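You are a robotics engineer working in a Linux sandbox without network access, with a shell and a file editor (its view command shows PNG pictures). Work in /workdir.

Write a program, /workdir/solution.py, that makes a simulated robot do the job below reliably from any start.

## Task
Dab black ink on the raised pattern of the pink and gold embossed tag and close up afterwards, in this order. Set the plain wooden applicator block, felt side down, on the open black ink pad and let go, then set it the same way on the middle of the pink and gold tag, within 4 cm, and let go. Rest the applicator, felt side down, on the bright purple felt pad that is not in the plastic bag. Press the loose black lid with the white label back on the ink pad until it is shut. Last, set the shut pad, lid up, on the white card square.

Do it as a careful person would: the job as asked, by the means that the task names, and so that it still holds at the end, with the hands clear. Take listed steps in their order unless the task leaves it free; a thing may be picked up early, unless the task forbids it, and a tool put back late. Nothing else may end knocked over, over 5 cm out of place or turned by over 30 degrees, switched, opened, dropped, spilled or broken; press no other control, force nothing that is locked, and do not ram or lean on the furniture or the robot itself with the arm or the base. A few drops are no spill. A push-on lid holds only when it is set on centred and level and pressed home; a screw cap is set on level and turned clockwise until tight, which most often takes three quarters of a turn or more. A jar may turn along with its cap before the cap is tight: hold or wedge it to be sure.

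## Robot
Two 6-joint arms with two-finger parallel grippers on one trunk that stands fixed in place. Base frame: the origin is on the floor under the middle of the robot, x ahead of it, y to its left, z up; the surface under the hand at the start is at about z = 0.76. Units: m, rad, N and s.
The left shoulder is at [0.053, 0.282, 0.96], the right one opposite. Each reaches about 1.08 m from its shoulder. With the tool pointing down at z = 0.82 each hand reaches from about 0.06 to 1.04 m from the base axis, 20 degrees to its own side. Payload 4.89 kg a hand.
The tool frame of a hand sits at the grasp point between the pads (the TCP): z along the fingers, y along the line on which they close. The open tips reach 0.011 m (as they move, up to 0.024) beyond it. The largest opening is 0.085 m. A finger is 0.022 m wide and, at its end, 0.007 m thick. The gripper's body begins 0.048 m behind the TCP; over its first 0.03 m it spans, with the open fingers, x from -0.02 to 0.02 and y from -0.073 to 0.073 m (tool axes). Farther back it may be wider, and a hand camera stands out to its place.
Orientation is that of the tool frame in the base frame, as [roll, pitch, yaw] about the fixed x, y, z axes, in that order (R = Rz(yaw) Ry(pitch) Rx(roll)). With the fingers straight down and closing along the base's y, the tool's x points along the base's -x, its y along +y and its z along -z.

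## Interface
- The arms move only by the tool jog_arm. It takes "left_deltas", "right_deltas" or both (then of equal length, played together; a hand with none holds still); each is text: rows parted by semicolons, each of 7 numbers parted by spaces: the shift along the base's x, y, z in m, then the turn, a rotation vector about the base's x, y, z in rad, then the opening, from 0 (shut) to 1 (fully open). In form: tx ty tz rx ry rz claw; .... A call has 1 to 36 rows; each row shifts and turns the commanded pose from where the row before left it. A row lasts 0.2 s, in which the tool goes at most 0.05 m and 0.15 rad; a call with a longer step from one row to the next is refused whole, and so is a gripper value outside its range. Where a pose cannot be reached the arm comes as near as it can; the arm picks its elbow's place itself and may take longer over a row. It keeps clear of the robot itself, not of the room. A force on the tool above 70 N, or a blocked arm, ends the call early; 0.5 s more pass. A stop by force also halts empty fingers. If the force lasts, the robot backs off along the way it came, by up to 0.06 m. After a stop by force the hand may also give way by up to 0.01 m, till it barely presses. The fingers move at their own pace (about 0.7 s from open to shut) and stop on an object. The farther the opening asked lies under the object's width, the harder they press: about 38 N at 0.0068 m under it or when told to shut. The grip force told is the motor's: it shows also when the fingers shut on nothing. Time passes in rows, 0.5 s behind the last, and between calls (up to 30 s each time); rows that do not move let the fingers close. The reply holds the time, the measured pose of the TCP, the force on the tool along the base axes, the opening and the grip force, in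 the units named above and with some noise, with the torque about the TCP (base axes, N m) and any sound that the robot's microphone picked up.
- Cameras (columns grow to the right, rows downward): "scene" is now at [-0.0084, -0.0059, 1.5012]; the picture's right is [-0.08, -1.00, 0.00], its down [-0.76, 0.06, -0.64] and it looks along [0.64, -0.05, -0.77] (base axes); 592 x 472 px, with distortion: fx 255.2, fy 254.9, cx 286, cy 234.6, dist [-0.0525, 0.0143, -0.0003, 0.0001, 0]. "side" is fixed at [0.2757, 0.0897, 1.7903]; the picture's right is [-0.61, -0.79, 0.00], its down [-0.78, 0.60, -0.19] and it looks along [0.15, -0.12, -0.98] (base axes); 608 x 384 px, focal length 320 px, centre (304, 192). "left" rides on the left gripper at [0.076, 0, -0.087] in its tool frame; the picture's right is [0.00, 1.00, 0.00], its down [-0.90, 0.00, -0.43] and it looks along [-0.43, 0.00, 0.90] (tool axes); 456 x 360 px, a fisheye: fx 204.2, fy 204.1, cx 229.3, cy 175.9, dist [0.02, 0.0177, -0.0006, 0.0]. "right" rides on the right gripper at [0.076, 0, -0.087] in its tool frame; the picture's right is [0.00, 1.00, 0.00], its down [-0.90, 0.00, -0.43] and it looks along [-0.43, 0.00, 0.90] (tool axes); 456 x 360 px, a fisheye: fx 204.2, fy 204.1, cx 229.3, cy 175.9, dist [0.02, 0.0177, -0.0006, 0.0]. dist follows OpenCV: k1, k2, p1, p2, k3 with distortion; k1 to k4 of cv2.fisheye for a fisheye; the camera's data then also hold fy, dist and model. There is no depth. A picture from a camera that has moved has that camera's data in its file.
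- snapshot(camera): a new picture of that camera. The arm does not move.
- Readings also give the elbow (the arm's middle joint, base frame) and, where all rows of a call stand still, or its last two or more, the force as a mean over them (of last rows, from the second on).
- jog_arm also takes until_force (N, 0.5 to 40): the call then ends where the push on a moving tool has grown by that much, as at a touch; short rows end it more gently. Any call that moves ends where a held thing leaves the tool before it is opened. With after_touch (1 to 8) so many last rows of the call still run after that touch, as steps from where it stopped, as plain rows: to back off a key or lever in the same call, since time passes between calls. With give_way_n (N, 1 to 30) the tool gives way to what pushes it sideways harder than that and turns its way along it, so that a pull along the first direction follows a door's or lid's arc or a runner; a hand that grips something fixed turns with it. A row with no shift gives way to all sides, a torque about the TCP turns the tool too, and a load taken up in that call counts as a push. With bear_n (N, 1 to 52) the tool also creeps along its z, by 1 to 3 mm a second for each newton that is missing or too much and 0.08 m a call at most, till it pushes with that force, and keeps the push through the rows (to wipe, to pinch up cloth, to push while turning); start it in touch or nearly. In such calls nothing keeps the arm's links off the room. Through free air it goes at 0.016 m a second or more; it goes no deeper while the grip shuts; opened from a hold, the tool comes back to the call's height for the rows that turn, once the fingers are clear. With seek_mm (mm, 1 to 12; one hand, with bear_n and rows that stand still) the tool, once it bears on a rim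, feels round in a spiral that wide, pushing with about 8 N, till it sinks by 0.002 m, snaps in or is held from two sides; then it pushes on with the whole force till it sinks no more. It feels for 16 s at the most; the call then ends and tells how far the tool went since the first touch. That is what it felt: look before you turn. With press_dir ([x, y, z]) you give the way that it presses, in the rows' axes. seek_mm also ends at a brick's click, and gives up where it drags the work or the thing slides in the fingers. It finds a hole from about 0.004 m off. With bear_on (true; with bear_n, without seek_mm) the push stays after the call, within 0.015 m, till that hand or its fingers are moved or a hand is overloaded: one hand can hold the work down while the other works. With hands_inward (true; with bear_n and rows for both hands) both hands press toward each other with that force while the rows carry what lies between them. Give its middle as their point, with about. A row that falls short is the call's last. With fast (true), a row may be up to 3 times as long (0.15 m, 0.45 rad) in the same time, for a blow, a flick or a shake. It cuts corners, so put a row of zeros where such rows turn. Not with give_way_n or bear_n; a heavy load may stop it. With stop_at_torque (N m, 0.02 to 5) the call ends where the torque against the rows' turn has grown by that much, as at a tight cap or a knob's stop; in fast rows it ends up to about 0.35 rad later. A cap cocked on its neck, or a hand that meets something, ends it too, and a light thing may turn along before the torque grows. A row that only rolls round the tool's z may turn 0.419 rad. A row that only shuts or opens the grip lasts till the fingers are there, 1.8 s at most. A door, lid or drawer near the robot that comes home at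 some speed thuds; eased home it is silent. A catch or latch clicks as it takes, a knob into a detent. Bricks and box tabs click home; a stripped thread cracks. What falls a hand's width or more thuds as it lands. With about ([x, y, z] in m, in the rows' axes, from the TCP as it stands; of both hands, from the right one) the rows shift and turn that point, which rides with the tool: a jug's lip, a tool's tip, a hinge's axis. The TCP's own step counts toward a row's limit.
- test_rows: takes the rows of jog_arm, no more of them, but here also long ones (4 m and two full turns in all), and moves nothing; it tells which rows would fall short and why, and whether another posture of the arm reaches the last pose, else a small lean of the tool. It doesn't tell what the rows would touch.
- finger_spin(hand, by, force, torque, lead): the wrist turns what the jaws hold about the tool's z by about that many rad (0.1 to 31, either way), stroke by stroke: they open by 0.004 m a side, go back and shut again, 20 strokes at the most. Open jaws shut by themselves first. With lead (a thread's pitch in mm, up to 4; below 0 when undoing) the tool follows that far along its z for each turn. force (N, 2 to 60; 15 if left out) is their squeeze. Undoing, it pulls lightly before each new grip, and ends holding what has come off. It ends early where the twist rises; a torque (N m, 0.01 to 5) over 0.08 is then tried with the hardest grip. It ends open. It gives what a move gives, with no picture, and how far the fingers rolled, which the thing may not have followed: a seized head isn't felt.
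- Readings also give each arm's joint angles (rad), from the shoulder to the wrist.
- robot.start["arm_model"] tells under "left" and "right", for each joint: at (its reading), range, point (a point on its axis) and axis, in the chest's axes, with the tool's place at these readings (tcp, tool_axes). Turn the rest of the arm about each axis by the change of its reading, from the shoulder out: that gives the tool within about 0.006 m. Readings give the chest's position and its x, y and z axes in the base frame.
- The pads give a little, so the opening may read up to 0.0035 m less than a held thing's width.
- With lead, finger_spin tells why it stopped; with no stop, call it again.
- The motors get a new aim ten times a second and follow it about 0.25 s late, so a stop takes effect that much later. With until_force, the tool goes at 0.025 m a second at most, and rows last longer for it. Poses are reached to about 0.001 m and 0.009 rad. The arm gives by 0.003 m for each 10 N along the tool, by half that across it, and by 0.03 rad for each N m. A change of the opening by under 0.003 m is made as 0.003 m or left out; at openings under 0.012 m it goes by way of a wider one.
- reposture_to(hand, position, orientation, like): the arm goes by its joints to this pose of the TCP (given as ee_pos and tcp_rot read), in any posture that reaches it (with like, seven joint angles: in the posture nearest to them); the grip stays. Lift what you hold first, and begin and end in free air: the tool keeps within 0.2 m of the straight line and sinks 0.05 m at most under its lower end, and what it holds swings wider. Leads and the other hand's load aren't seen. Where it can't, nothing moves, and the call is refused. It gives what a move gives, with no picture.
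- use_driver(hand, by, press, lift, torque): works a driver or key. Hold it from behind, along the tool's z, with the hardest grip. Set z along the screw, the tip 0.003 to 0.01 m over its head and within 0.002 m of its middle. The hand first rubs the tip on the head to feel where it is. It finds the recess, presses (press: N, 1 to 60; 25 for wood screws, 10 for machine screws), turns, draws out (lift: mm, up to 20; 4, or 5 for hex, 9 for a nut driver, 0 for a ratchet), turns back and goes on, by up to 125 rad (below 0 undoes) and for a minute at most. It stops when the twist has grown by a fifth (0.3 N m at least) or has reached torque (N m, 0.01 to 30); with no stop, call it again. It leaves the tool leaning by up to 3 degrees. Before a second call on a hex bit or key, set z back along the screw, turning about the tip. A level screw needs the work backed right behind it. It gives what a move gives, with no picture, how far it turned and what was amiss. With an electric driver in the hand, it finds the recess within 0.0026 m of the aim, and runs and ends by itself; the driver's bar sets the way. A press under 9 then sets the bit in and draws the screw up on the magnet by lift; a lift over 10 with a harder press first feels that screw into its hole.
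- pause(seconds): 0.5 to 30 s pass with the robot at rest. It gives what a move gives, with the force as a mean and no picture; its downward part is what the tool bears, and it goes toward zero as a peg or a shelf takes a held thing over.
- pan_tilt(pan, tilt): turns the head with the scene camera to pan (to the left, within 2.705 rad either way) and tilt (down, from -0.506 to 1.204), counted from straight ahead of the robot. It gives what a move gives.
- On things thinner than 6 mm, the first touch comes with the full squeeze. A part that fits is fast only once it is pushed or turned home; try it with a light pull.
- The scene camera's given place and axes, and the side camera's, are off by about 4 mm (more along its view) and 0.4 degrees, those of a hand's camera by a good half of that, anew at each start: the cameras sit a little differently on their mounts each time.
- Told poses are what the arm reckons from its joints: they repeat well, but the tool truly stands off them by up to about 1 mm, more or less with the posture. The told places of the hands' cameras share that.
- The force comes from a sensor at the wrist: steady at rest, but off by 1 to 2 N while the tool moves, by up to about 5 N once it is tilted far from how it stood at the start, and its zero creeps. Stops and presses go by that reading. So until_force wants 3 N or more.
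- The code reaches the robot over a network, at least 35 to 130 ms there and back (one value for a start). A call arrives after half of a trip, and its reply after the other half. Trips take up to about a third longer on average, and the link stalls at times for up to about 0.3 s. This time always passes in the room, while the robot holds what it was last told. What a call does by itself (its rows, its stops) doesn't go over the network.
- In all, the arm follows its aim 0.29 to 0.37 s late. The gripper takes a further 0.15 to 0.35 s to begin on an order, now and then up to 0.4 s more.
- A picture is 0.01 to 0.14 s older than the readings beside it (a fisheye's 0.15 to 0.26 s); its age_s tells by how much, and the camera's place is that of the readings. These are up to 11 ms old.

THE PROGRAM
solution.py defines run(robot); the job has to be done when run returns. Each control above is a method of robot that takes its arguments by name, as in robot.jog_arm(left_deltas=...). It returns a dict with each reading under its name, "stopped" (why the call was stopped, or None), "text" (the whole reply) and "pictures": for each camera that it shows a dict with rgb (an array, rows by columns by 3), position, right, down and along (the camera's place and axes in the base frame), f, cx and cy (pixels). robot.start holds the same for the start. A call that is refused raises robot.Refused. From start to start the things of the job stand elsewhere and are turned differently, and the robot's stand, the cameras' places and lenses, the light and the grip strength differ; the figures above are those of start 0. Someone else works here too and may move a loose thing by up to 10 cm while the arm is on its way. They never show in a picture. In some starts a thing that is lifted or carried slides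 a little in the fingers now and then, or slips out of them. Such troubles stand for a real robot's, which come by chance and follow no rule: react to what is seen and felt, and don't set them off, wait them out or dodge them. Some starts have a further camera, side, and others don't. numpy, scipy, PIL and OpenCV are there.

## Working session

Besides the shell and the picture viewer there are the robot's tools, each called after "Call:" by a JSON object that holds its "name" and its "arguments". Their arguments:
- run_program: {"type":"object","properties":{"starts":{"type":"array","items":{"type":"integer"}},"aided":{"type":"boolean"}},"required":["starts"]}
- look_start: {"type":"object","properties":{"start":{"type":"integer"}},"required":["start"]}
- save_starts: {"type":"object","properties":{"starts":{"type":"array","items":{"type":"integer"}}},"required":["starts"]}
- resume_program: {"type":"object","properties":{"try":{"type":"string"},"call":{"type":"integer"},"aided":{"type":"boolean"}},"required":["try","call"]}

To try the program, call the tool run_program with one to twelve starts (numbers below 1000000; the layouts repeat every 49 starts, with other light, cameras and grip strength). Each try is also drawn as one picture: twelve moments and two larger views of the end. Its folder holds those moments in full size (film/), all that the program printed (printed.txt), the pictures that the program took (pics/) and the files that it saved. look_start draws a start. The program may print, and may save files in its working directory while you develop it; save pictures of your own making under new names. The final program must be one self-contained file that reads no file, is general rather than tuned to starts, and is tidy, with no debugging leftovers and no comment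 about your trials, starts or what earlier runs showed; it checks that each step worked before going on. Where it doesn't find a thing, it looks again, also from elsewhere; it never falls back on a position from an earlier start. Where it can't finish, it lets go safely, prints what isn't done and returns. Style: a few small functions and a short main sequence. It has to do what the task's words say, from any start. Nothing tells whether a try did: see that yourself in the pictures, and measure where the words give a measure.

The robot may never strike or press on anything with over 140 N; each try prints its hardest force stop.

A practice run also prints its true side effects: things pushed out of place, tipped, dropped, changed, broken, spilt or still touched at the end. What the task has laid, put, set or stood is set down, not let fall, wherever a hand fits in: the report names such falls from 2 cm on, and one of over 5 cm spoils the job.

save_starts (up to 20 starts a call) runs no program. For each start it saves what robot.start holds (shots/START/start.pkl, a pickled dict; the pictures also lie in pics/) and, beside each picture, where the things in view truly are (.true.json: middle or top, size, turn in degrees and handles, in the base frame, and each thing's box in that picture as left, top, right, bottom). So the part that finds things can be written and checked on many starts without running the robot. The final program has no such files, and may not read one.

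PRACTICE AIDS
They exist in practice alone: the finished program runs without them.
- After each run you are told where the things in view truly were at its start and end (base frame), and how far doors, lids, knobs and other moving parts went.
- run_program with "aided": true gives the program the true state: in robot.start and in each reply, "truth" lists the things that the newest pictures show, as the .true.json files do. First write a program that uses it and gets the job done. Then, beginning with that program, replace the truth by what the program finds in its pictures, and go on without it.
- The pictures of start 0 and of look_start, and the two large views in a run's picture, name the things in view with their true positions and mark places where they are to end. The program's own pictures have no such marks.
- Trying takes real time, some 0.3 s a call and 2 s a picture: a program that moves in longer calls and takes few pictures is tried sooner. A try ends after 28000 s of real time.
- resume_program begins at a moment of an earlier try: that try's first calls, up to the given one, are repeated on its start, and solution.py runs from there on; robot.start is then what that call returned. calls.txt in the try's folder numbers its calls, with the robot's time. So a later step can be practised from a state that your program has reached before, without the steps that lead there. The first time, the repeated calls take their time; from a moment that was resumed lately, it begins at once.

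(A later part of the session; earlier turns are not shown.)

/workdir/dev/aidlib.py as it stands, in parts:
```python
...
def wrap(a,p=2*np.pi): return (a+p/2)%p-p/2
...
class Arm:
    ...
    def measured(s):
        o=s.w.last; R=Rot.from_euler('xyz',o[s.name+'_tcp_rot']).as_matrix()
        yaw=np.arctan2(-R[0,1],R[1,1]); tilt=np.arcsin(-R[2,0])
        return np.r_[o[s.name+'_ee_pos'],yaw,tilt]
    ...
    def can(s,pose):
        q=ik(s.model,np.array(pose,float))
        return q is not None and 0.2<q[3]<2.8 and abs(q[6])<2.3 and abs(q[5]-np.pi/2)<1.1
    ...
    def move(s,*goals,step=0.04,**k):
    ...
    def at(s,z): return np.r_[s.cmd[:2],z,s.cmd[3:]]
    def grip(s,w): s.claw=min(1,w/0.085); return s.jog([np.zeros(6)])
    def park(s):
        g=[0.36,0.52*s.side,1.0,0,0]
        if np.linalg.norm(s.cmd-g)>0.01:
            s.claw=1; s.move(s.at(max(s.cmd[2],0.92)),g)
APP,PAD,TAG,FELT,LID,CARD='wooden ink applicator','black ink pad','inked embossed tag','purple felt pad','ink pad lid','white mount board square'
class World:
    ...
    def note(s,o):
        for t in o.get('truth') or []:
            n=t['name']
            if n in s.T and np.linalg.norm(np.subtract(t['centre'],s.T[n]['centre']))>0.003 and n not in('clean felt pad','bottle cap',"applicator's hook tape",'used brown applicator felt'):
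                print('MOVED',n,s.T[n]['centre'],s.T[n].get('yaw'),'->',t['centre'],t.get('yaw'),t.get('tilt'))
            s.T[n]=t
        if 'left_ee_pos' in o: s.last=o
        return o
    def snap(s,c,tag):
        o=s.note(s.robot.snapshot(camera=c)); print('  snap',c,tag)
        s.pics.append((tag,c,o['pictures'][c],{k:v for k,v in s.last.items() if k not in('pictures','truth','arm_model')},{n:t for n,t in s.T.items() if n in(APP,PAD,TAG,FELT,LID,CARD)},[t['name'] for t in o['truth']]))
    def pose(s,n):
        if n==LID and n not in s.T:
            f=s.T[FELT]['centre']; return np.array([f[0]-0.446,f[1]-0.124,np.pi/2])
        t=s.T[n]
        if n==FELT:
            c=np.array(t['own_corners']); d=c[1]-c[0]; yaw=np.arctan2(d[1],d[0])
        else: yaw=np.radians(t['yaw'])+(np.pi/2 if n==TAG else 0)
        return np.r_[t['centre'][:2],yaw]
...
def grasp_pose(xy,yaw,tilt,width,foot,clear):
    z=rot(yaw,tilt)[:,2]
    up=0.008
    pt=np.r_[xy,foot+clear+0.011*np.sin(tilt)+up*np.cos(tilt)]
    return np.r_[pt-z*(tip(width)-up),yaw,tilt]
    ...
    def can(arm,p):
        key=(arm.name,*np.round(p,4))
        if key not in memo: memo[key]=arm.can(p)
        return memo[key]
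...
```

Call:
{"name": "run_program", "arguments": {"starts": [2,47,12], "aided": true}}

```text
start 2: the program ran to its end; ended at 63 s after 42 calls; force stops 0; side effects: none; picture: runs/012_start2/film.png
truly, at the start (base frame, m): wooden ink applicator middle [0.702, 0.139, 0.773], turned 78.0 degrees; black ink pad middle [0.613, -0.16, 0.768], turned -141.0 degrees; inked embossed tag middle [0.31, 0.179, 0.761], turned -153.0 degrees; purple felt pad middle [0.866, 0.124, 0.761], its own corners [[0.841, 0.131, 0.761], [0.866, 0.103, 0.761], [0.886, 0.113, 0.761], [0.868, 0.147, 0.761]], 100% lying open; white mount board square middle [0.447, -0.208, 0.761], turned -172.0 degrees; press lever middle [0.818, -0.385, 0.997], turned to -0.0 degrees (shut 0.0, open 80.0); upper die middle [0.762, -0.385, 0.848], slid to -0.0 (shut 0.0, open 0.038); fluted lid middle [0.621, 0.339, 0.78], turned -120.0 degrees; embossing powder jar middle [0.621, 0.339, 0.771], turned -120.0 degrees; embossing press middle [0.77, -0.385, 0.837], turned -90.0 degrees; stained craft sheet middle [0.698, 0.125, 0.761], its own corners [[0.552, 0.226, 0.76], [0.566, 0.006, 0.76], [0.844, 0.024, 0.76], [0.83, 0.244, 0.76]], 100% lying open; ink pad lid middle [0.42, 0.0, 0.766], turned -90.0 degrees; smooth foil tag middle [0.78, -0.211, 0.761], turned -94.0 degrees; green felt pad middle [0.744, 0.335, 0.77], its own corners [[0.723, 0.345, 0.766], [0.739, 0.313, 0.771], [0.764, 0.323, 0.774], [0.751, 0.357, 0.77]], 100% lying open; speckled grey felt pad middle [0.776, 0.245, 0.762], its own corners [[0.753, 0.261, 0.761], [0.754, 0.232, 0.762], [0.798, 0.23, 0.762], [0.798, 0.258, 0.761]], 100% lying open; clean felt pad middle [0.745, 0.327, 0.763],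 its own corners [[0.735, 0.348, 0.762], [0.721, 0.326, 0.764], [0.755, 0.307, 0.765], [0.77, 0.328, 0.762]], 100% lying open
truly, at the end (base frame, m): wooden ink applicator middle [0.702, 0.138, 0.773], turned 78.0 degrees; black ink pad middle [0.613, -0.16, 0.768], turned -141.0 degrees; inked embossed tag middle [0.31, 0.179, 0.761], turned -153.0 degrees; purple felt pad middle [0.866, 0.124, 0.761], its own corners [[0.841, 0.131, 0.761], [0.866, 0.103, 0.761], [0.886, 0.113, 0.761], [0.868, 0.147, 0.761]], 100% lying open; white mount board square middle [0.447, -0.208, 0.761], turned -172.0 degrees; fluted lid middle [0.621, 0.339, 0.78], turned -120.0 degrees; embossing powder jar middle [0.621, 0.339, 0.771], turned -120.0 degrees; foil tape roll middle [0.706, 0.397, 0.768], turned -90.0 degrees
truly, parts that move: press lever turns from 0 (shut) to 80 (open) degrees: -0 at the start, -0 to -0 on the way, -0 at the end; upper die slides from 0 (shut) to 38 (open) mm: -0 at the start, -0 to -0 on the way, -0 at the end
pressed 0 0.766 app 0.763 0 19.1 0.0397
spread 0.767 app 0.763 0 -0.2 0.0444
spread 0.763 app 0.763 0 -0.4 0.0525
up 0.763 app 0.763 0 0.1 0.0525
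LIFTED 0.775 app 0.773 0 -0.8 0.036
pressed 1 0.769 app 0.763 0 15.4 0.0603
spread 0.763 app 0.763 0 -0.6 0.0641
spread 0.763 app 0.763 0 -0.7 0.0719
up 0.763 app 0.763 0 -0.5 0.0719
LIFTED 0.764 app 0.773 0 -0.9 0.056

start 47: the program ran to its end; ended at 62 s after 42 calls; force stops 0; side effects: none; picture: runs/012_start47/film.png
truly, at the start (base frame, m): wooden ink applicator middle [0.814, 0.044, 0.773], turned -13.0 degrees; black ink pad middle [0.608, -0.238, 0.768], turned 65.0 degrees; inked embossed tag middle [0.483, 0.259, 0.761], turned -6.0 degrees; purple felt pad middle [0.966, 0.074, 0.761], its own corners [[0.941, 0.081, 0.761], [0.966, 0.053, 0.761], [0.986, 0.063, 0.761], [0.968, 0.097, 0.761]], 100% lying open; white mount board square middle [0.423, -0.149, 0.761], turned 0.0 degrees; fluted lid middle [0.721, 0.289, 0.78], turned -120.0 degrees; embossing powder jar middle [0.721, 0.289, 0.771], turned -120.0 degrees; ink pad lid middle [0.52, -0.05, 0.766], turned -90.0 degrees; foil tape roll middle [0.806, 0.347, 0.768], turned -90.0 degrees; green felt pad middle [0.844, 0.285, 0.77], its own corners [[0.823, 0.295, 0.766], [0.839, 0.263, 0.771], [0.863, 0.273, 0.774], [0.851, 0.307, 0.77]], 100% lying open; tan felt pad middle [0.84, 0.287, 0.767], its own corners [[0.822, 0.303, 0.763], [0.834, 0.266, 0.768], [0.857, 0.273, 0.771], [0.849, 0.309, 0.766]], 100% lying open; clean felt pad middle [0.845, 0.277, 0.763], its own corners [[0.835, 0.298, 0.762], [0.821, 0.276, 0.764], [0.855, 0.256, 0.765], [0.87, 0.278, 0.762]], 100% lying open; clean felt pad middle [0.852, 0.279, 0.767], its own corners [[0.842, 0.293, 0.764], [0.839, 0.264, 0.766], [0.862, 0.264, 0.769], [0.867, 0.294, 0.769]], 100% lying open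; stained craft sheet middle [0.798, 0.075, 0.761], its own corners [[0.652, 0.176, 0.76], [0.666, -0.044, 0.76], [0.944, -0.026, 0.76], [0.93, 0.194, 0.76]], 100% lying open; magenta felt pad middle [0.857, 0.309, 0.765], its own corners [[0.848, 0.322, 0.762], [0.835, 0.302, 0.762], [0.867, 0.294, 0.767], [0.879, 0.316, 0.768]], 100% lying open; speckled grey felt pad middle [0.876, 0.195, 0.762], its own corners [[0.853, 0.211, 0.761], [0.854, 0.182, 0.762], [0.898, 0.179, 0.762], [0.898, 0.208, 0.761]], 100% lying open
truly, at the end (base frame, m): wooden ink applicator middle [0.814, 0.043, 0.773], turned -13.0 degrees; black ink pad middle [0.608, -0.238, 0.768], turned 65.0 degrees; inked embossed tag middle [0.483, 0.259, 0.761], turned -6.0 degrees; purple felt pad middle [0.966, 0.074, 0.761], its own corners [[0.941, 0.081, 0.761], [0.966, 0.053, 0.761], [0.986, 0.063, 0.761], [0.968, 0.097, 0.761]], 100% lying open; white mount board square middle [0.423, -0.149, 0.761], turned 0.0 degrees
truly, parts that move: upper die slides from 0 (shut) to 38 (open) mm: -0 at the start, -0 to -0 on the way, -0 at the end; press lever turns from 0 (shut) to 80 (open) degrees: -0 at the start, -0 to -0 on the way, -0 at the end
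pressed 0 0.763 app 0.763 0 13.0 0.0403
spread 0.766 app 0.763 1 -0.2 0.0446
spread 0.764 app 0.763 0 -0.1 0.0525
up 0.764 app 0.763 0 -0.4 0.0525
LIFTED 0.774 app 0.772 0 -0.5 0.036
pressed 1 0.77 app 0.763 0 12.8 0.0607
spread 0.767 app 0.763 1 0.1 0.064
spread 0.765 app 0.763 0 0.2 0.0719
up 0.765 app 0.763 0 -0.2 0.0719
LIFTED 0.773 app 0.773 0 -0.4 0.0561

start 12: the program ran to its end; ended at 63 s after 42 calls; force stops 0; side effects: none; picture: runs/012_start12/film.png
truly, at the start (base frame, m): wooden ink applicator middle [0.712, 0.058, 0.773], turned 109.0 degrees; black ink pad middle [0.576, -0.125, 0.768], turned -9.0 degrees; inked embossed tag middle [0.406, 0.248, 0.761], turned -135.0 degrees; purple felt pad middle [0.866, 0.124, 0.761], its own corners [[0.841, 0.131, 0.761], [0.866, 0.103, 0.761], [0.886, 0.113, 0.761], [0.868, 0.147, 0.761]], 100% lying open; white mount board square middle [0.362, -0.278, 0.761], turned 68.0 degrees; upper die middle [0.762, -0.385, 0.848], slid to -0.0 (shut 0.0, open 0.038); press lever middle [0.818, -0.385, 0.997], turned to -0.0 degrees (shut 0.0, open 80.0); smooth foil tag middle [0.78, -0.211, 0.761], turned -94.0 degrees; embossing press middle [0.77, -0.385, 0.837], turned -90.0 degrees; embossed silver tag middle [0.755, -0.099, 0.761], turned -82.0 degrees; fluted lid middle [0.621, 0.339, 0.78], turned -120.0 degrees; embossing powder jar middle [0.621, 0.339, 0.771], turned -120.0 degrees; stained craft sheet middle [0.698, 0.125, 0.761], its own corners [[0.552, 0.226, 0.76], [0.566, 0.006, 0.76], [0.844, 0.024, 0.76], [0.83, 0.244, 0.76]], 100% lying open; ink pad lid middle [0.42, 0.0, 0.766], turned -90.0 degrees; heat tool switch middle [0.985, -0.205, 0.811], slid to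 0.0 (shut 0.0, open 0.01); heat tool middle [0.985, -0.188, 0.784], turned -90.0 degrees
truly, at the end (base frame, m): wooden ink applicator middle [0.712, 0.058, 0.773], turned 109.0 degrees; black ink pad middle [0.576, -0.125, 0.768], turned -9.0 degrees; inked embossed tag middle [0.406, 0.248, 0.761], turned -135.0 degrees; purple felt pad middle [0.866, 0.124, 0.761], its own corners [[0.841, 0.131, 0.761], [0.866, 0.103, 0.761], [0.886, 0.113, 0.761], [0.868, 0.147, 0.761]], 100% lying open; white mount board square middle [0.362, -0.278, 0.761], turned 68.0 degrees; fluted lid middle [0.621, 0.339, 0.78], turned -120.0 degrees; embossing powder jar middle [0.621, 0.339, 0.771], turned -120.0 degrees; foil tape roll middle [0.706, 0.397, 0.768], turned -90.0 degrees
truly, parts that move: upper die slides from 0 (shut) to 38 (open) mm: -0 at the start, -0 to -0 on the way, -0 at the end; press lever turns from 0 (shut) to 80 (open) degrees: -0 at the start, -0 to -0 on the way, -0 at the end; heat tool switch slides from 0 (shut) to 10 (open) mm: 0 at the start, 0 to 0 on the way, 0 at the end
pressed 0 0.763 app 0.763 0 13.6 0.0404
spread 0.763 app 0.763 0 -0.3 0.0444
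spread 0.763 app 0.763 0 -0.4 0.0524
up 0.763 app 0.763 0 0.3 0.0524
LIFTED 0.775 app 0.774 0 -0.4 0.036
pressed 1 0.763 app 0.763 0 13.1 0.0608
spread 0.763 app 0.763 0 0.9 0.064
spread 0.763 app 0.763 0 0.5 0.0721
up 0.763 app 0.763 0 -0.7 0.0721
LIFTED 0.774 app 0.773 0 -0.5 0.056
```

```bash
cd /workdir && cat > dev/exp_slow.py <<'EOF'

def run(robot):
    import os
    log=open('log.txt','w'); say=print
    globals()['print']=lambda *a,**k: say(*a,file=log,flush=True)
    w=World(robot)
    for a in w.arms: a.park()
    w.note(robot.pan_tilt(pan=0.0,tilt=0.85)); w.snap('scene','s')
    def sh(tag):
        w.snap('scene',tag)
        t=w.T.get('stained craft sheet'); a=w.T[APP]; say(tag,t['top_z'],t['centre'][:2],'app',a['foot_top_z'][0],w.last[lift.name+'_wrist_force'][1:]); return t['top_z']
    L,R=w.arms; p=w.pose(APP)
    f=w.T[FELT]['centre']; dx,dy=f[0]-0.866,f[1]-0.124
    if p[1]-dy>0.15: lift,pin=L,R
    else: lift,pin=R,L
    q=p[:2]+[0,0.075*pin.side]
    yaw=wrap(p[2],np.pi)
    if abs(yaw)>0.8: yaw=wrap(p[2]+0.5*lift.side,np.pi)-0.5*lift.side
    for t in np.arange(0,0.7,0.09):
        a=grasp_pose(p[:2],yaw,t,0.036,0.76,0.008)
        if lift.can(a): break
    g=grasp_pose(q,-pin.side*np.radians(65),0.6,0.0,0.76,0.0)
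    pin.claw=0; pin.move(np.r_[g[:2],0.88,g[3:]],g+[0,0,.012,0,0]); pin.move(g-[0,0,.01,0,0],step=0.002,until_force=4)
    pin.move(pin.at(pin.cmd[2]-0.003),step=0.002)
    lift.claw=0.62; lift.move(np.r_[a[:2],0.88,a[3:]],a+[0,0,.02,0,0]); lift.move(a,step=0.01); lift.grip(0); sh('grip')
    lift.move(lift.at(a[2]+0.005),step=0.001); sh('up5')
    b=lift.cmd.copy()
    for d in (0.005,0.01,0.02,0.03,0.045,0.06,0.08,0.1,0.12,0.14,0.16,0.18):
        lift.move(b+[0,d*lift.side,0,0,0],step=0.0005)
        if sh(str(d))<0.7645: break
    lift.move(lift.at(0.80)); sh('up')
    pin.move(pin.at(0.86)); pin.park(); robot.pan_tilt(pan=0.0,tilt=-0.4)
EOF
cat dev/aidlib.py dev/exp_slow.py > solution.py
```

```text
(no output)
```

Call:
{"name": "run_program", "arguments": {"starts": [2,12,9], "aided": true}}

```text
start 2: the program ran to its end; ended at 37 s after 20 calls; force stops 0; side effects: applicator is still touched; picture: runs/013_start2/film.png
truly, at the start (base frame, m): wooden ink applicator middle [0.702, 0.139, 0.773], turned 78.0 degrees; black ink pad middle [0.613, -0.16, 0.768], turned -141.0 degrees; inked embossed tag middle [0.31, 0.179, 0.761], turned -153.0 degrees; purple felt pad middle [0.866, 0.124, 0.761], its own corners [[0.841, 0.131, 0.761], [0.866, 0.103, 0.761], [0.886, 0.113, 0.761], [0.868, 0.147, 0.761]], 100% lying open; white mount board square middle [0.447, -0.208, 0.761], turned -172.0 degrees; press lever middle [0.818, -0.385, 0.997], turned to -0.0 degrees (shut 0.0, open 80.0); upper die middle [0.762, -0.385, 0.848], slid to -0.0 (shut 0.0, open 0.038); fluted lid middle [0.621, 0.339, 0.78], turned -120.0 degrees; embossing powder jar middle [0.621, 0.339, 0.771], turned -120.0 degrees; embossing press middle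 [0.77, -0.385, 0.837], turned -90.0 degrees; stained craft sheet middle [0.698, 0.125, 0.761], its own corners [[0.552, 0.226, 0.76], [0.566, 0.006, 0.76], [0.844, 0.024, 0.76], [0.83, 0.244, 0.76]], 100% lying open; ink pad lid middle [0.42, 0.0, 0.766], turned -90.0 degrees; smooth foil tag middle [0.78, -0.211, 0.761], turned -94.0 degrees; green felt pad middle [0.744, 0.335, 0.77], its own corners [[0.723, 0.345, 0.766], [0.739, 0.313, 0.771], [0.764, 0.323, 0.774], [0.751, 0.357, 0.77]], 100% lying open; speckled grey felt pad middle [0.776, 0.245, 0.762], its own corners [[0.753, 0.261, 0.761], [0.754, 0.232, 0.762], [0.798, 0.23, 0.762], [0.798, 0.258, 0.761]], 100% lying open; clean felt pad middle [0.745, 0.327, 0.763], its own corners [[0.735, 0.348, 0.762], [0.721, 0.326, 0.764], [0.755, 0.307, 0.765], [0.77, 0.328, 0.762]], 100% lying open
truly, at the end (base frame, m): wooden ink applicator middle [0.702, 0.134, 0.781], turned 78.0 degrees; black ink pad middle [0.613, -0.16, 0.768], turned -141.0 degrees; inked embossed tag middle [0.31, 0.179, 0.761], turned -153.0 degrees; purple felt pad middle [0.866, 0.124, 0.761], its own corners [[0.841, 0.131, 0.761], [0.866, 0.103, 0.761], [0.886, 0.113, 0.761], [0.868, 0.147, 0.761]], 100% lying open; white mount board square middle [0.447, -0.208, 0.761], turned -172.0 degrees; stained craft sheet middle [0.698, 0.125, 0.76], its own corners [[0.552, 0.227, 0.76], [0.566, 0.007, 0.76], [0.845, 0.024, 0.76], [0.831, 0.244, 0.76]], 100% lying open; black felt pad middle [0.795, 0.208, 0.762], its own corners [[0.775, 0.223, 0.762], [0.775, 0.195, 0.762], [0.811, 0.192, 0.762], [0.817, 0.222, 0.762]], 100% lying open; speckled grey felt pad middle [0.776, 0.246, 0.762], its own corners [[0.753, 0.262, 0.761],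 [0.753, 0.232, 0.762], [0.797, 0.23, 0.762], [0.798, 0.259, 0.761]], 100% lying open; bottle cap middle [0.861, 0.239, 0.814], turned -86.0 degrees; blue ink bottle middle [0.861, 0.239, 0.792], turned -86.0 degrees; green felt pad middle [0.744, 0.335, 0.77], its own corners [[0.723, 0.345, 0.766], [0.739, 0.313, 0.771], [0.764, 0.323, 0.774], [0.751, 0.357, 0.77]], 100% lying open; bottle cap middle [0.892, 0.239, 0.814], turned 60.0 degrees; bottle cap middle [0.905, 0.211, 0.814], turned 158.0 degrees; red ink bottle middle [0.892, 0.239, 0.792], turned 60.0 degrees; grey ink bottle middle [0.905, 0.211, 0.792], turned 158.0 degrees; fluted lid middle [0.621, 0.339, 0.78], turned -120.0 degrees
truly, parts that move: press lever turns from 0 (shut) to 80 (open) degrees: -0 at the start, -0 to -0 on the way, -0 at the end; upper die slides from 0 (shut) to 38 (open) mm: -0 at the start, -0 to -0 on the way, -0 at the end
grip 0.76 [0.699, 0.125] app 0.763 [0.5, 0.3]
up5 0.76 [0.699, 0.125] app 0.767 [0.4, -0.3]
0.005 0.76 [0.699, 0.125] app 0.768 [0.7, 0.1]
up 0.76 [0.698, 0.125] app 0.771 [0.8, -0.3]

start 12: the program ran to its end; ended at 37 s after 20 calls; force stops 0; side effects: applicator is still touched; picture: runs/013_start12/film.png
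truly, at the start (base frame, m): wooden ink applicator middle [0.712, 0.058, 0.773], turned 109.0 degrees; black ink pad middle [0.576, -0.125, 0.768], turned -9.0 degrees; inked embossed tag middle [0.406, 0.248, 0.761], turned -135.0 degrees; purple felt pad middle [0.866, 0.124, 0.761], its own corners [[0.841, 0.131, 0.761], [0.866, 0.103, 0.761], [0.886, 0.113, 0.761], [0.868, 0.147, 0.761]], 100% lying open; white mount board square middle [0.362, -0.278, 0.761], turned 68.0 degrees; upper die middle [0.762, -0.385, 0.848], slid to -0.0 (shut 0.0, open 0.038); press lever middle [0.818, -0.385, 0.997], turned to -0.0 degrees (shut 0.0, open 80.0); smooth foil tag middle [0.78, -0.211, 0.761], turned -94.0 degrees; embossing press middle [0.77, -0.385, 0.837], turned -90.0 degrees; embossed silver tag middle [0.755, -0.099, 0.761], turned -82.0 degrees; fluted lid middle [0.621, 0.339, 0.78], turned -120.0 degrees; embossing powder jar middle [0.621, 0.339, 0.771], turned -120.0 degrees; stained craft sheet middle [0.698, 0.125, 0.761], its own corners [[0.552, 0.226, 0.76], [0.566, 0.006, 0.76], [0.844, 0.024, 0.76], [0.83, 0.244, 0.76]], 100% lying open; ink pad lid middle [0.42, 0.0, 0.766], turned -90.0 degrees; heat tool switch middle [0.985, -0.205, 0.811], slid to 0.0 (shut 0.0, open 0.01); heat tool middle [0.985, -0.188, 0.784], turned -90.0 degrees
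truly, at the end (base frame, m): wooden ink applicator middle [0.713, 0.053, 0.781], turned 109.0 degrees; black ink pad middle [0.576, -0.125, 0.768], turned -9.0 degrees; inked embossed tag middle [0.406, 0.248, 0.761], turned -135.0 degrees; purple felt pad middle [0.866, 0.124, 0.761], its own corners [[0.841, 0.131, 0.761], [0.866, 0.103, 0.761], [0.886, 0.113, 0.761], [0.868, 0.147, 0.761]], 100% lying open; white mount board square middle [0.362, -0.278, 0.761], turned 68.0 degrees; stained craft sheet middle [0.698, 0.125, 0.761], its own corners [[0.552, 0.227, 0.76], [0.566, 0.007, 0.76], [0.844, 0.024, 0.76], [0.831, 0.244, 0.76]], 100% lying open; embossed silver tag middle [0.755, -0.099, 0.761], turned -82.0 degrees; black felt pad middle [0.794, 0.208, 0.762], its own corners [[0.775, 0.223, 0.762], [0.775, 0.195, 0.762], [0.811, 0.191, 0.762], [0.817, 0.222, 0.762]], 100% lying open; speckled grey felt pad middle [0.776, 0.245, 0.762], its own corners [[0.753, 0.261, 0.761], [0.754, 0.232, 0.762], [0.798, 0.229, 0.762], [0.798, 0.258, 0.761]], 100% lying open; bottle cap middle [0.861, 0.239, 0.814], turned -86.0 degrees; blue ink bottle middle [0.861, 0.239, 0.792], turned -86.0 degrees; bottle cap middle [0.921, 0.184, 0.814], turned -70.0 degrees; green ink bottle middle [0.921, 0.184, 0.792], turned -70.0 degrees; bottle cap middle [0.905, 0.211, 0.814], turned 158.0 degrees; grey ink bottle middle [0.905, 0.211, 0.792], turned 158.0 degrees; bottle cap middle [0.892, 0.239, 0.814], turned 60.0 degrees
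truly, parts that move: upper die slides from 0 (shut) to 38 (open) mm: -0 at the start, -0 to -0 on the way, -0 at the end; press lever turns from 0 (shut) to 80 (open) degrees: -0 at the start, -0 to -0 on the way, -0 at the end; heat tool switch slides from 0 (shut) to 10 (open) mm: 0 at the start, 0 to 0 on the way, 0 at the end
grip 0.763 [0.698, 0.125] app 0.763 [-0.3, 2.1]
up5 0.764 [0.698, 0.125] app 0.767 [-0.1, -0.5]
0.005 0.764 [0.698, 0.125] app 0.767 [0.7, -0.7]
up 0.764 [0.698, 0.125] app 0.771 [-0.3, -0.6]

start 9: the program ran to its end; ended at 121 s after 48 calls; force stops 0; side effects: none; picture: runs/013_start9/film.png
truly, at the start (base frame, m): wooden ink applicator middle [0.801, 0.137, 0.773], turned -56.0 degrees; black ink pad middle [0.648, -0.203, 0.768], turned -39.0 degrees; inked embossed tag middle [0.427, 0.329, 0.761], turned -126.0 degrees; purple felt pad middle [0.916, 0.124, 0.761], its own corners [[0.891, 0.131, 0.761], [0.916, 0.103, 0.761], [0.936, 0.113, 0.761], [0.918, 0.147, 0.761]], 100% lying open; white mount board square middle [0.348, -0.076, 0.761], turned -152.0 degrees; press lever middle [0.868, -0.385, 0.997], turned to -0.0 degrees (shut 0.0, open 80.0); upper die middle [0.812, -0.385, 0.848], slid to -0.0 (shut 0.0, open 0.038); fluted lid middle [0.671, 0.339, 0.78], turned -120.0 degrees; embossing powder jar middle [0.671, 0.339, 0.771], turned -120.0 degrees; embossing press middle [0.82, -0.385, 0.837], turned -90.0 degrees; smooth foil tag middle [0.83, -0.211, 0.761], turned -94.0 degrees; ink pad lid middle [0.47, 0.0, 0.766], turned -90.0 degrees; embossed silver tag middle [0.805, -0.099, 0.761], turned -82.0 degrees; stained craft sheet middle [0.748, 0.125, 0.761], its own corners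 [[0.602, 0.226, 0.76], [0.616, 0.006, 0.76], [0.894, 0.024, 0.76], [0.88, 0.244, 0.76]], 100% lying open; green felt pad middle [0.794, 0.335, 0.77], its own corners [[0.773, 0.345, 0.766], [0.789, 0.313, 0.771], [0.814, 0.323, 0.774], [0.801, 0.357, 0.77]], 100% lying open; foil tape roll middle [0.756, 0.397, 0.768], turned -90.0 degrees
truly, at the end (base frame, m): wooden ink applicator middle [0.801, 0.137, 0.773], turned -58.0 degrees; black ink pad middle [0.648, -0.203, 0.768], turned -39.0 degrees; inked embossed tag middle [0.427, 0.329, 0.761], turned -126.0 degrees; purple felt pad middle [0.916, 0.124, 0.761], its own corners [[0.891, 0.131, 0.761], [0.916, 0.103, 0.761], [0.936, 0.113, 0.761], [0.918, 0.147, 0.761]], 100% lying open; white mount board square middle [0.348, -0.076, 0.761], turned -152.0 degrees; embossed silver tag middle [0.805, -0.099, 0.761], turned -82.0 degrees; smooth foil tag middle [0.83, -0.211, 0.761], turned -94.0 degrees; stained craft sheet middle [0.748, 0.125, 0.761], its own corners [[0.602, 0.226, 0.76], [0.616, 0.006, 0.76], [0.895, 0.025, 0.76], [0.88, 0.244, 0.76]], 100% lying open; black felt pad middle [0.845, 0.208, 0.762], its own corners [[0.825, 0.223, 0.762], [0.825, 0.195, 0.762], [0.861, 0.192, 0.763], [0.867, 0.222, 0.762]], 100% lying open; heat tool switch middle [1.035, -0.205, 0.811], slid to 0.0 (shut 0.0, open 0.01); heat tool middle [1.035, -0.188, 0.784], turned -90.0 degrees; bottle cap middle [0.971, 0.184, 0.814], turned -70.0 degrees; green ink bottle middle [0.971, 0.184, 0.792], turned -70.0 degrees; speckled grey felt pad middle [0.829, 0.245, 0.762], its own corners [[0.807, 0.262, 0.761], [0.806, 0.232, 0.762], [0.85, 0.228, 0.762], [0.852, 0.257, 0.761]], 100% lying open; bottle cap middle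 [0.955, 0.211, 0.814], turned 158.0 degrees; upper die middle [0.812, -0.385, 0.848], slid to -0.0 (shut 0.0, open 0.038)
truly, parts that move: press lever turns from 0 (shut) to 80 (open) degrees: -0 at the start, -0 to -0 on the way, -0 at the end; upper die slides from 0 (shut) to 38 (open) mm: -0 at the start, -0 to -0 on the way, -0 at the end; heat tool switch slides from 0 (shut) to 10 (open) mm: 0 at the start, 0 to 0 on the way, 0 at the end
grip 0.764 [0.748, 0.125] app 0.763 [-0.1, 1.4]
up5 0.765 [0.748, 0.125] app 0.763 [-0.1, 1.0]
0.005 0.766 [0.748, 0.125] app 0.763 [-0.1, 0.9]
0.01 0.768 [0.748, 0.125] app 0.763 [0.4, 0.6]
0.02 0.768 [0.748, 0.125] app 0.763 [0.3, 1.2]
0.03 0.768 [0.748, 0.125] app 0.763 [0.2, 0.8]
0.045 0.768 [0.748, 0.125] app 0.763 [0.2, 1.1]
0.06 0.768 [0.748, 0.125] app 0.763 [0.2, 0.7]
0.08 0.768 [0.748, 0.125] app 0.763 [0.4, 1.2]
0.1 0.769 [0.748, 0.125] app 0.763 [-0.1, 1.3]
0.12 0.769 [0.748, 0.125] app 0.763 [0.0, 0.6]
0.14 0.769 [0.748, 0.125] app 0.763 [-0.1, 0.6]
0.16 0.768 [0.748, 0.125] app 0.763 [0.2, 0.7]
0.18 0.769 [0.748, 0.125] app 0.763 [0.2, 1.0]
up 0.769 [0.748, 0.125] app 0.763 [0.3, 0.9]
```

```bash
cd /workdir && grep -E "^  [lr] |OFF" runs/013_start9/log.txt | sed -n 3,10p | cut -c1-230; cat > dev/exp_press.py <<'EOF'

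def run(robot):
    log=open('log.txt','w'); say=print
    globals()['print']=lambda *a,**k: say(*a,file=log,flush=True)
    w=World(robot)
    for a in w.arms: a.park()
    w.note(robot.pan_tilt(pan=0.0,tilt=0.85)); w.snap('scene','s')
    def sh(tag):
        w.snap('scene',tag)
        t=w.T.get('stained craft sheet'); a=w.T[APP]; say(tag,t['top_z'],'app',a['foot_top_z'][0],a['tilt'],w.last[arm.name+'_wrist_force'][2],round(arm.measured()[2],4)); return t['top_z']
    L,R=w.arms; p=w.pose(APP); arm=L if p[1]>0 else R
    wd=0.036
    for F in (12,40):
        p=w.pose(APP)
        yaw=wrap(p[2]+0.5*arm.side,np.pi)-0.5*arm.side
        a=grasp_pose(p[:2],yaw,0,wd,0.76,0.008)
        arm.move(np.r_[a[:2],0.84,a[3:]]); arm.grip(0); arm.move(arm.at(0.815))
        arm.move(arm.at(0.79),step=0.001,until_force=3); sh('touch')
        arm.move(arm.at(arm.cmd[2]-F*0.0003),step=0.001); sh('pressed %d'%F)
        arm.move(arm.at(0.83),step=0.004); sh('off'); arm.grip(wd+0.012)
        arm.move(a,step=0.01); arm.grip(0)
        z=arm.cmd[2]
        arm.move(arm.at(z+0.010),step=0.002); top=sh('LIFTED')
        arm.move(arm.at(z-0.003),step=0.002,until_force=3.5); arm.grip(wd+0.012); arm.move(arm.at(0.84))
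        if top<0.769: break
    arm.park(); robot.pan_tilt(pan=0.0,tilt=-0.4)
EOF
cat dev/aidlib.py dev/exp_press.py > solution.py
```

```text
  l 17 {} -> 11.3 [0.7969, 0.2198, 0.7977] [-65.   34.4] [-0.5, 0.3, 1.1] 0.0 29.4 []
  l 12 {'until_force': 4} -> 13.8 [0.7973, 0.2197, 0.7868] [-64.9  34.4] [-1.1, 0.4, 1.3] 0.0 29.1 ['stopped in row 10 (left hand): the force on the tool changed by as much as was asked; the commanded pose now l']
  l 2 {} -> 15.0 [0.7973, 0.2197, 0.7866] [-65.   34.5] [-1.9, 0.3, 6.0] 0.0 29.1 []
  r 23 {} -> 20.0 [0.7832, 0.1233, 0.8832] [-54.2  34.9] [1.3, -0.2, 1.2] 0.0533 0.1 ['right hand out of reach, approached as far as the arm can: row 21 (row 21: joint 3 at its end (1 is at the sho']
  OFF [ 0.79601369  0.14439251  0.81317468 -0.97738438  0.63      ] [ 0.7832      0.1233      0.8832     -0.94553748  0.609     ]
  r 3 {} -> 21.4 [0.7828, 0.1226, 0.863] [-54.2  34.9] [1.4, 0.1, 1.4] 0.0533 0.1 []
  OFF [ 0.79601369  0.14439251  0.79317468 -0.97738438  0.63      ] [ 0.7828      0.1226      0.863      -0.94553748  0.609     ]
  r 1 {} -> 23.1 [0.7826, 0.1225, 0.8634] [-54.2  34.9] [1.1, -0.1, 1.4] 0.0 28.6 []
```

Call:
{"name": "run_program", "arguments": {"starts": [2,12,9], "aided": true}}

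```text
start 2: the program ran to its end; ended at 64 s after 40 calls; force stops 0; side effects: none; picture: runs/014_start2/film.png
truly, at the start (base frame, m): wooden ink applicator middle [0.702, 0.139, 0.773], turned 78.0 degrees; black ink pad middle [0.613, -0.16, 0.768], turned -141.0 degrees; inked embossed tag middle [0.31, 0.179, 0.761], turned -153.0 degrees; purple felt pad middle [0.866, 0.124, 0.761], its own corners [[0.841, 0.131, 0.761], [0.866, 0.103, 0.761], [0.886, 0.113, 0.761], [0.868, 0.147, 0.761]], 100% lying open; white mount board square middle [0.447, -0.208, 0.761], turned -172.0 degrees; press lever middle [0.818, -0.385, 0.997], turned to -0.0 degrees (shut 0.0, open 80.0); upper die middle [0.762, -0.385, 0.848], slid to -0.0 (shut 0.0, open 0.038); fluted lid middle [0.621, 0.339, 0.78], turned -120.0 degrees; embossing powder jar middle [0.621, 0.339, 0.771], turned -120.0 degrees; embossing press middle [0.77, -0.385, 0.837], turned -90.0 degrees; stained craft sheet middle [0.698, 0.125, 0.761], its own corners [[0.552, 0.226, 0.76], [0.566, 0.006, 0.76], [0.844, 0.024, 0.76], [0.83, 0.244, 0.76]], 100% lying open; ink pad lid middle [0.42, 0.0, 0.766], turned -90.0 degrees; smooth foil tag middle [0.78, -0.211, 0.761], turned -94.0 degrees; green felt pad middle [0.744, 0.335, 0.77], its own corners [[0.723, 0.345, 0.766], [0.739, 0.313, 0.771], [0.764, 0.323, 0.774], [0.751, 0.357, 0.77]], 100% lying open; speckled grey felt pad middle [0.776, 0.245, 0.762], its own corners [[0.753, 0.261, 0.761], [0.754, 0.232, 0.762], [0.798, 0.23, 0.762], [0.798, 0.258, 0.761]], 100% lying open; clean felt pad middle [0.745, 0.327, 0.763], its own corners [[0.735, 0.348, 0.762], [0.721, 0.326, 0.764], [0.755, 0.307, 0.765], [0.77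, 0.328, 0.762]], 100% lying open
truly, at the end (base frame, m): wooden ink applicator middle [0.7, 0.139, 0.773], turned 78.0 degrees; black ink pad middle [0.613, -0.16, 0.768], turned -141.0 degrees; inked embossed tag middle [0.31, 0.179, 0.761], turned -153.0 degrees; purple felt pad middle [0.866, 0.124, 0.761], its own corners [[0.841, 0.131, 0.761], [0.866, 0.103, 0.761], [0.886, 0.113, 0.761], [0.868, 0.147, 0.761]], 100% lying open; white mount board square middle [0.447, -0.208, 0.761], turned -172.0 degrees; fluted lid middle [0.621, 0.339, 0.78], turned -120.0 degrees; embossing powder jar middle [0.621, 0.339, 0.771], turned -120.0 degrees; foil tape roll middle [0.706, 0.397, 0.768], turned -90.0 degrees
truly, parts that move: press lever turns from 0 (shut) to 80 (open) degrees: -0 at the start, -0 to -0 on the way, -0 at the end; upper die slides from 0 (shut) to 38 (open) mm: -0 at the start, -0 to -0 on the way, -0 at the end
touch 0.763 app 0.763 0 0.7 0.807
pressed 12 0.763 app 0.763 0 8.7 0.8069
off 0.763 app 0.763 0 -0.3 0.8298
LIFTED 0.774 app 0.773 0 -0.7 0.8017
touch 0.764 app 0.763 0 0.0 0.807
pressed 40 0.764 app 0.763 0 22.6 0.8067
off 0.764 app 0.763 0 -0.3 0.8303
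LIFTED 0.775 app 0.774 0 -0.2 0.802

start 12: the program ran to its end; ended at 66 s after 40 calls; force stops 0; side effects: none; picture: runs/014_start12/film.png
truly, at the start (base frame, m): wooden ink applicator middle [0.712, 0.058, 0.773], turned 109.0 degrees; black ink pad middle [0.576, -0.125, 0.768], turned -9.0 degrees; inked embossed tag middle [0.406, 0.248, 0.761], turned -135.0 degrees; purple felt pad middle [0.866, 0.124, 0.761], its own corners [[0.841, 0.131, 0.761], [0.866, 0.103, 0.761], [0.886, 0.113, 0.761], [0.868, 0.147, 0.761]], 100% lying open; white mount board square middle [0.362, -0.278, 0.761], turned 68.0 degrees; upper die middle [0.762, -0.385, 0.848], slid to -0.0 (shut 0.0, open 0.038); press lever middle [0.818, -0.385, 0.997], turned to -0.0 degrees (shut 0.0, open 80.0); smooth foil tag middle [0.78, -0.211, 0.761], turned -94.0 degrees; embossing press middle [0.77, -0.385, 0.837], turned -90.0 degrees; embossed silver tag middle [0.755, -0.099, 0.761], turned -82.0 degrees; fluted lid middle [0.621, 0.339, 0.78], turned -120.0 degrees; embossing powder jar middle [0.621, 0.339, 0.771], turned -120.0 degrees; stained craft sheet middle [0.698, 0.125, 0.761], its own corners [[0.552, 0.226, 0.76], [0.566, 0.006, 0.76], [0.844, 0.024, 0.76], [0.83, 0.244, 0.76]], 100% lying open; ink pad lid middle [0.42, 0.0, 0.766], turned -90.0 degrees; heat tool switch middle [0.985, -0.205, 0.811], slid to 0.0 (shut 0.0, open 0.01); heat tool middle [0.985, -0.188, 0.784], turned -90.0 degrees
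truly, at the end (base frame, m): wooden ink applicator middle [0.711, 0.057, 0.773], turned 109.0 degrees; black ink pad middle [0.576, -0.125, 0.768], turned -9.0 degrees; inked embossed tag middle [0.406, 0.248, 0.761], turned -135.0 degrees; purple felt pad middle [0.866, 0.124, 0.761], its own corners [[0.841, 0.131, 0.761], [0.866, 0.103, 0.761], [0.886, 0.113, 0.761], [0.868, 0.147, 0.761]], 100% lying open; white mount board square middle [0.362, -0.278, 0.761], turned 68.0 degrees; fluted lid middle [0.621, 0.339, 0.78], turned -120.0 degrees; embossing powder jar middle [0.621, 0.339, 0.771], turned -120.0 degrees; foil tape roll middle [0.706, 0.397, 0.768], turned -90.0 degrees
truly, parts that move: upper die slides from 0 (shut) to 38 (open) mm: -0 at the start, -0 to -0 on the way, -0 at the end; press lever turns from 0 (shut) to 80 (open) degrees: -0 at the start, -0 to -0 on the way, -0 at the end; heat tool switch slides from 0 (shut) to 10 (open) mm: 0 at the start, 0 to 0 on the way, 0 at the end
touch 0.763 app 0.763 0 1.1 0.8074
pressed 12 0.763 app 0.763 0 10.9 0.8072
off 0.763 app 0.763 0 -0.2 0.8299
LIFTED 0.774 app 0.773 0 -0.3 0.8006
touch 0.763 app 0.763 0 0.6 0.8077
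pressed 40 0.763 app 0.763 0 24.7 0.8075
off 0.763 app 0.763 0 0.6 0.8297
LIFTED 0.774 app 0.773 0 -0.6 0.8011

start 9: the program ran to its end; ended at 65 s after 40 calls; force stops 0; side effects: none; picture: runs/014_start9/film.png
truly, at the start (base frame, m): wooden ink applicator middle [0.801, 0.137, 0.773], turned -56.0 degrees; black ink pad middle [0.648, -0.203, 0.768], turned -39.0 degrees; inked embossed tag middle [0.427, 0.329, 0.761], turned -126.0 degrees; purple felt pad middle [0.916, 0.124, 0.761], its own corners [[0.891, 0.131, 0.761], [0.916, 0.103, 0.761], [0.936, 0.113, 0.761], [0.918, 0.147, 0.761]], 100% lying open; white mount board square middle [0.348, -0.076, 0.761], turned -152.0 degrees; press lever middle [0.868, -0.385, 0.997], turned to -0.0 degrees (shut 0.0, open 80.0); upper die middle [0.812, -0.385, 0.848], slid to -0.0 (shut 0.0, open 0.038); fluted lid middle [0.671, 0.339, 0.78], turned -120.0 degrees; embossing powder jar middle [0.671, 0.339, 0.771], turned -120.0 degrees; embossing press middle [0.82, -0.385, 0.837], turned -90.0 degrees; smooth foil tag middle [0.83, -0.211, 0.761], turned -94.0 degrees; ink pad lid middle [0.47, 0.0, 0.766], turned -90.0 degrees; embossed silver tag middle [0.805, -0.099, 0.761], turned -82.0 degrees; stained craft sheet middle [0.748, 0.125, 0.761], its own corners [[0.602, 0.226, 0.76], [0.616, 0.006, 0.76], [0.894, 0.024, 0.76], [0.88, 0.244, 0.76]], 100% lying open; green felt pad middle [0.794, 0.335, 0.77], its own corners [[0.773, 0.345, 0.766], [0.789, 0.313, 0.771], [0.814, 0.323, 0.774], [0.801, 0.357, 0.77]], 100% lying open; foil tape roll middle [0.756, 0.397, 0.768], turned -90.0 degrees
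truly, at the end (base frame, m): wooden ink applicator middle [0.801, 0.138, 0.773], turned -56.0 degrees; black ink pad middle [0.648, -0.203, 0.768], turned -39.0 degrees; inked embossed tag middle [0.427, 0.329, 0.761], turned -126.0 degrees; purple felt pad middle [0.916, 0.124, 0.761], its own corners [[0.891, 0.131, 0.761], [0.916, 0.103, 0.761], [0.936, 0.113, 0.761], [0.918, 0.147, 0.761]], 100% lying open; white mount board square middle [0.348, -0.076, 0.761], turned -152.0 degrees; fluted lid middle [0.671, 0.339, 0.78], turned -120.0 degrees; embossing powder jar middle [0.671, 0.339, 0.771], turned -120.0 degrees
truly, parts that move: press lever turns from 0 (shut) to 80 (open) degrees: -0 at the start, -0 to -0 on the way, -0 at the end; upper die slides from 0 (shut) to 38 (open) mm: -0 at the start, -0 to -0 on the way, -0 at the end
touch 0.763 app 0.763 0 0.8 0.8073
pressed 12 0.763 app 0.763 0 7.9 0.8072
off 0.763 app 0.763 0 -0.9 0.8299
LIFTED 0.773 app 0.773 0 -0.8 0.802
touch 0.763 app 0.763 0 0.6 0.8072
pressed 40 0.763 app 0.763 0 21.1 0.8071
off 0.763 app 0.763 0 -0.4 0.8304
LIFTED 0.774 app 0.773 0 -0.6 0.8016
```

```bash
cd /workdir && cat > dev/exp_wipe.py <<'EOF'

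def run(robot):
    log=open('log.txt','w'); say=print
    globals()['print']=lambda *a,**k: say(*a,file=log,flush=True)
    w=World(robot)
    for a in w.arms: a.park()
    w.note(robot.pan_tilt(pan=0.0,tilt=0.85)); w.snap('scene','s')
    def sh(tag):
        w.snap('scene',tag)
        t=w.T.get('stained craft sheet'); a=w.T[APP]; say(tag,t['top_z'],t['centre'][:2],'app',a['foot_top_z'][0],a['tilt'],w.last[lift.name+'_wrist_force'][1:],w.T.get('used brown applicator felt',{}).get('centre')); return t['top_z']
    L,R=w.arms; p=w.pose(APP)
    f=w.T[FELT]['centre']; dx,dy=f[0]-0.866,f[1]-0.124
    if p[1]-dy>0.15: lift,pin=L,R
    else: lift,pin=R,L
    q=p[:2]+[0,0.075*pin.side]
    yaw=wrap(p[2]+0.6*lift.side,np.pi)-0.6*lift.side
    for t in np.arange(0,0.7,0.09):
        a=grasp_pose(p[:2],yaw,t,0.036,0.76,0.008)
        if lift.can(a): break
    g=grasp_pose(q,-pin.side*np.radians(65),0.6,0.0,0.76,0.0)
    lift.claw=0.62; lift.move(np.r_[a[:2],0.88,a[3:]],a+[0,0,.02,0,0]); lift.move(a,step=0.01); lift.grip(0)
    lift.move(lift.at(a[2]-0.0025),step=0.001); sh('press')
    pin.claw=0; pin.move(np.r_[g[:2],0.88,g[3:]],g+[0,0,.012,0,0]); pin.move(g-[0,0,.01,0,0],step=0.002,until_force=4)
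    pin.move(pin.at(pin.cmd[2]-0.005),step=0.002); sh('pin')
    b=lift.cmd.copy(); D=p[1]-dy-0.015+0.045
    for d in (0.01,0.03,0.06,D):
        lift.move(b+[0,d*lift.side,0,0,0],step=0.003); sh('%.3f'%d)
    lift.move(lift.at(0.82)); sh('up')
    pin.move(pin.at(0.86)); pin.park()
    lift.move(lift.at(0.78),step=0.004,until_force=3.5); lift.grip(0.05); lift.move(lift.at(0.86)); lift.park(); sh('down'); robot.pan_tilt(pan=0.0,tilt=-0.4)
EOF
cat dev/aidlib.py dev/exp_wipe.py > solution.py
```

```text
(no output)
```

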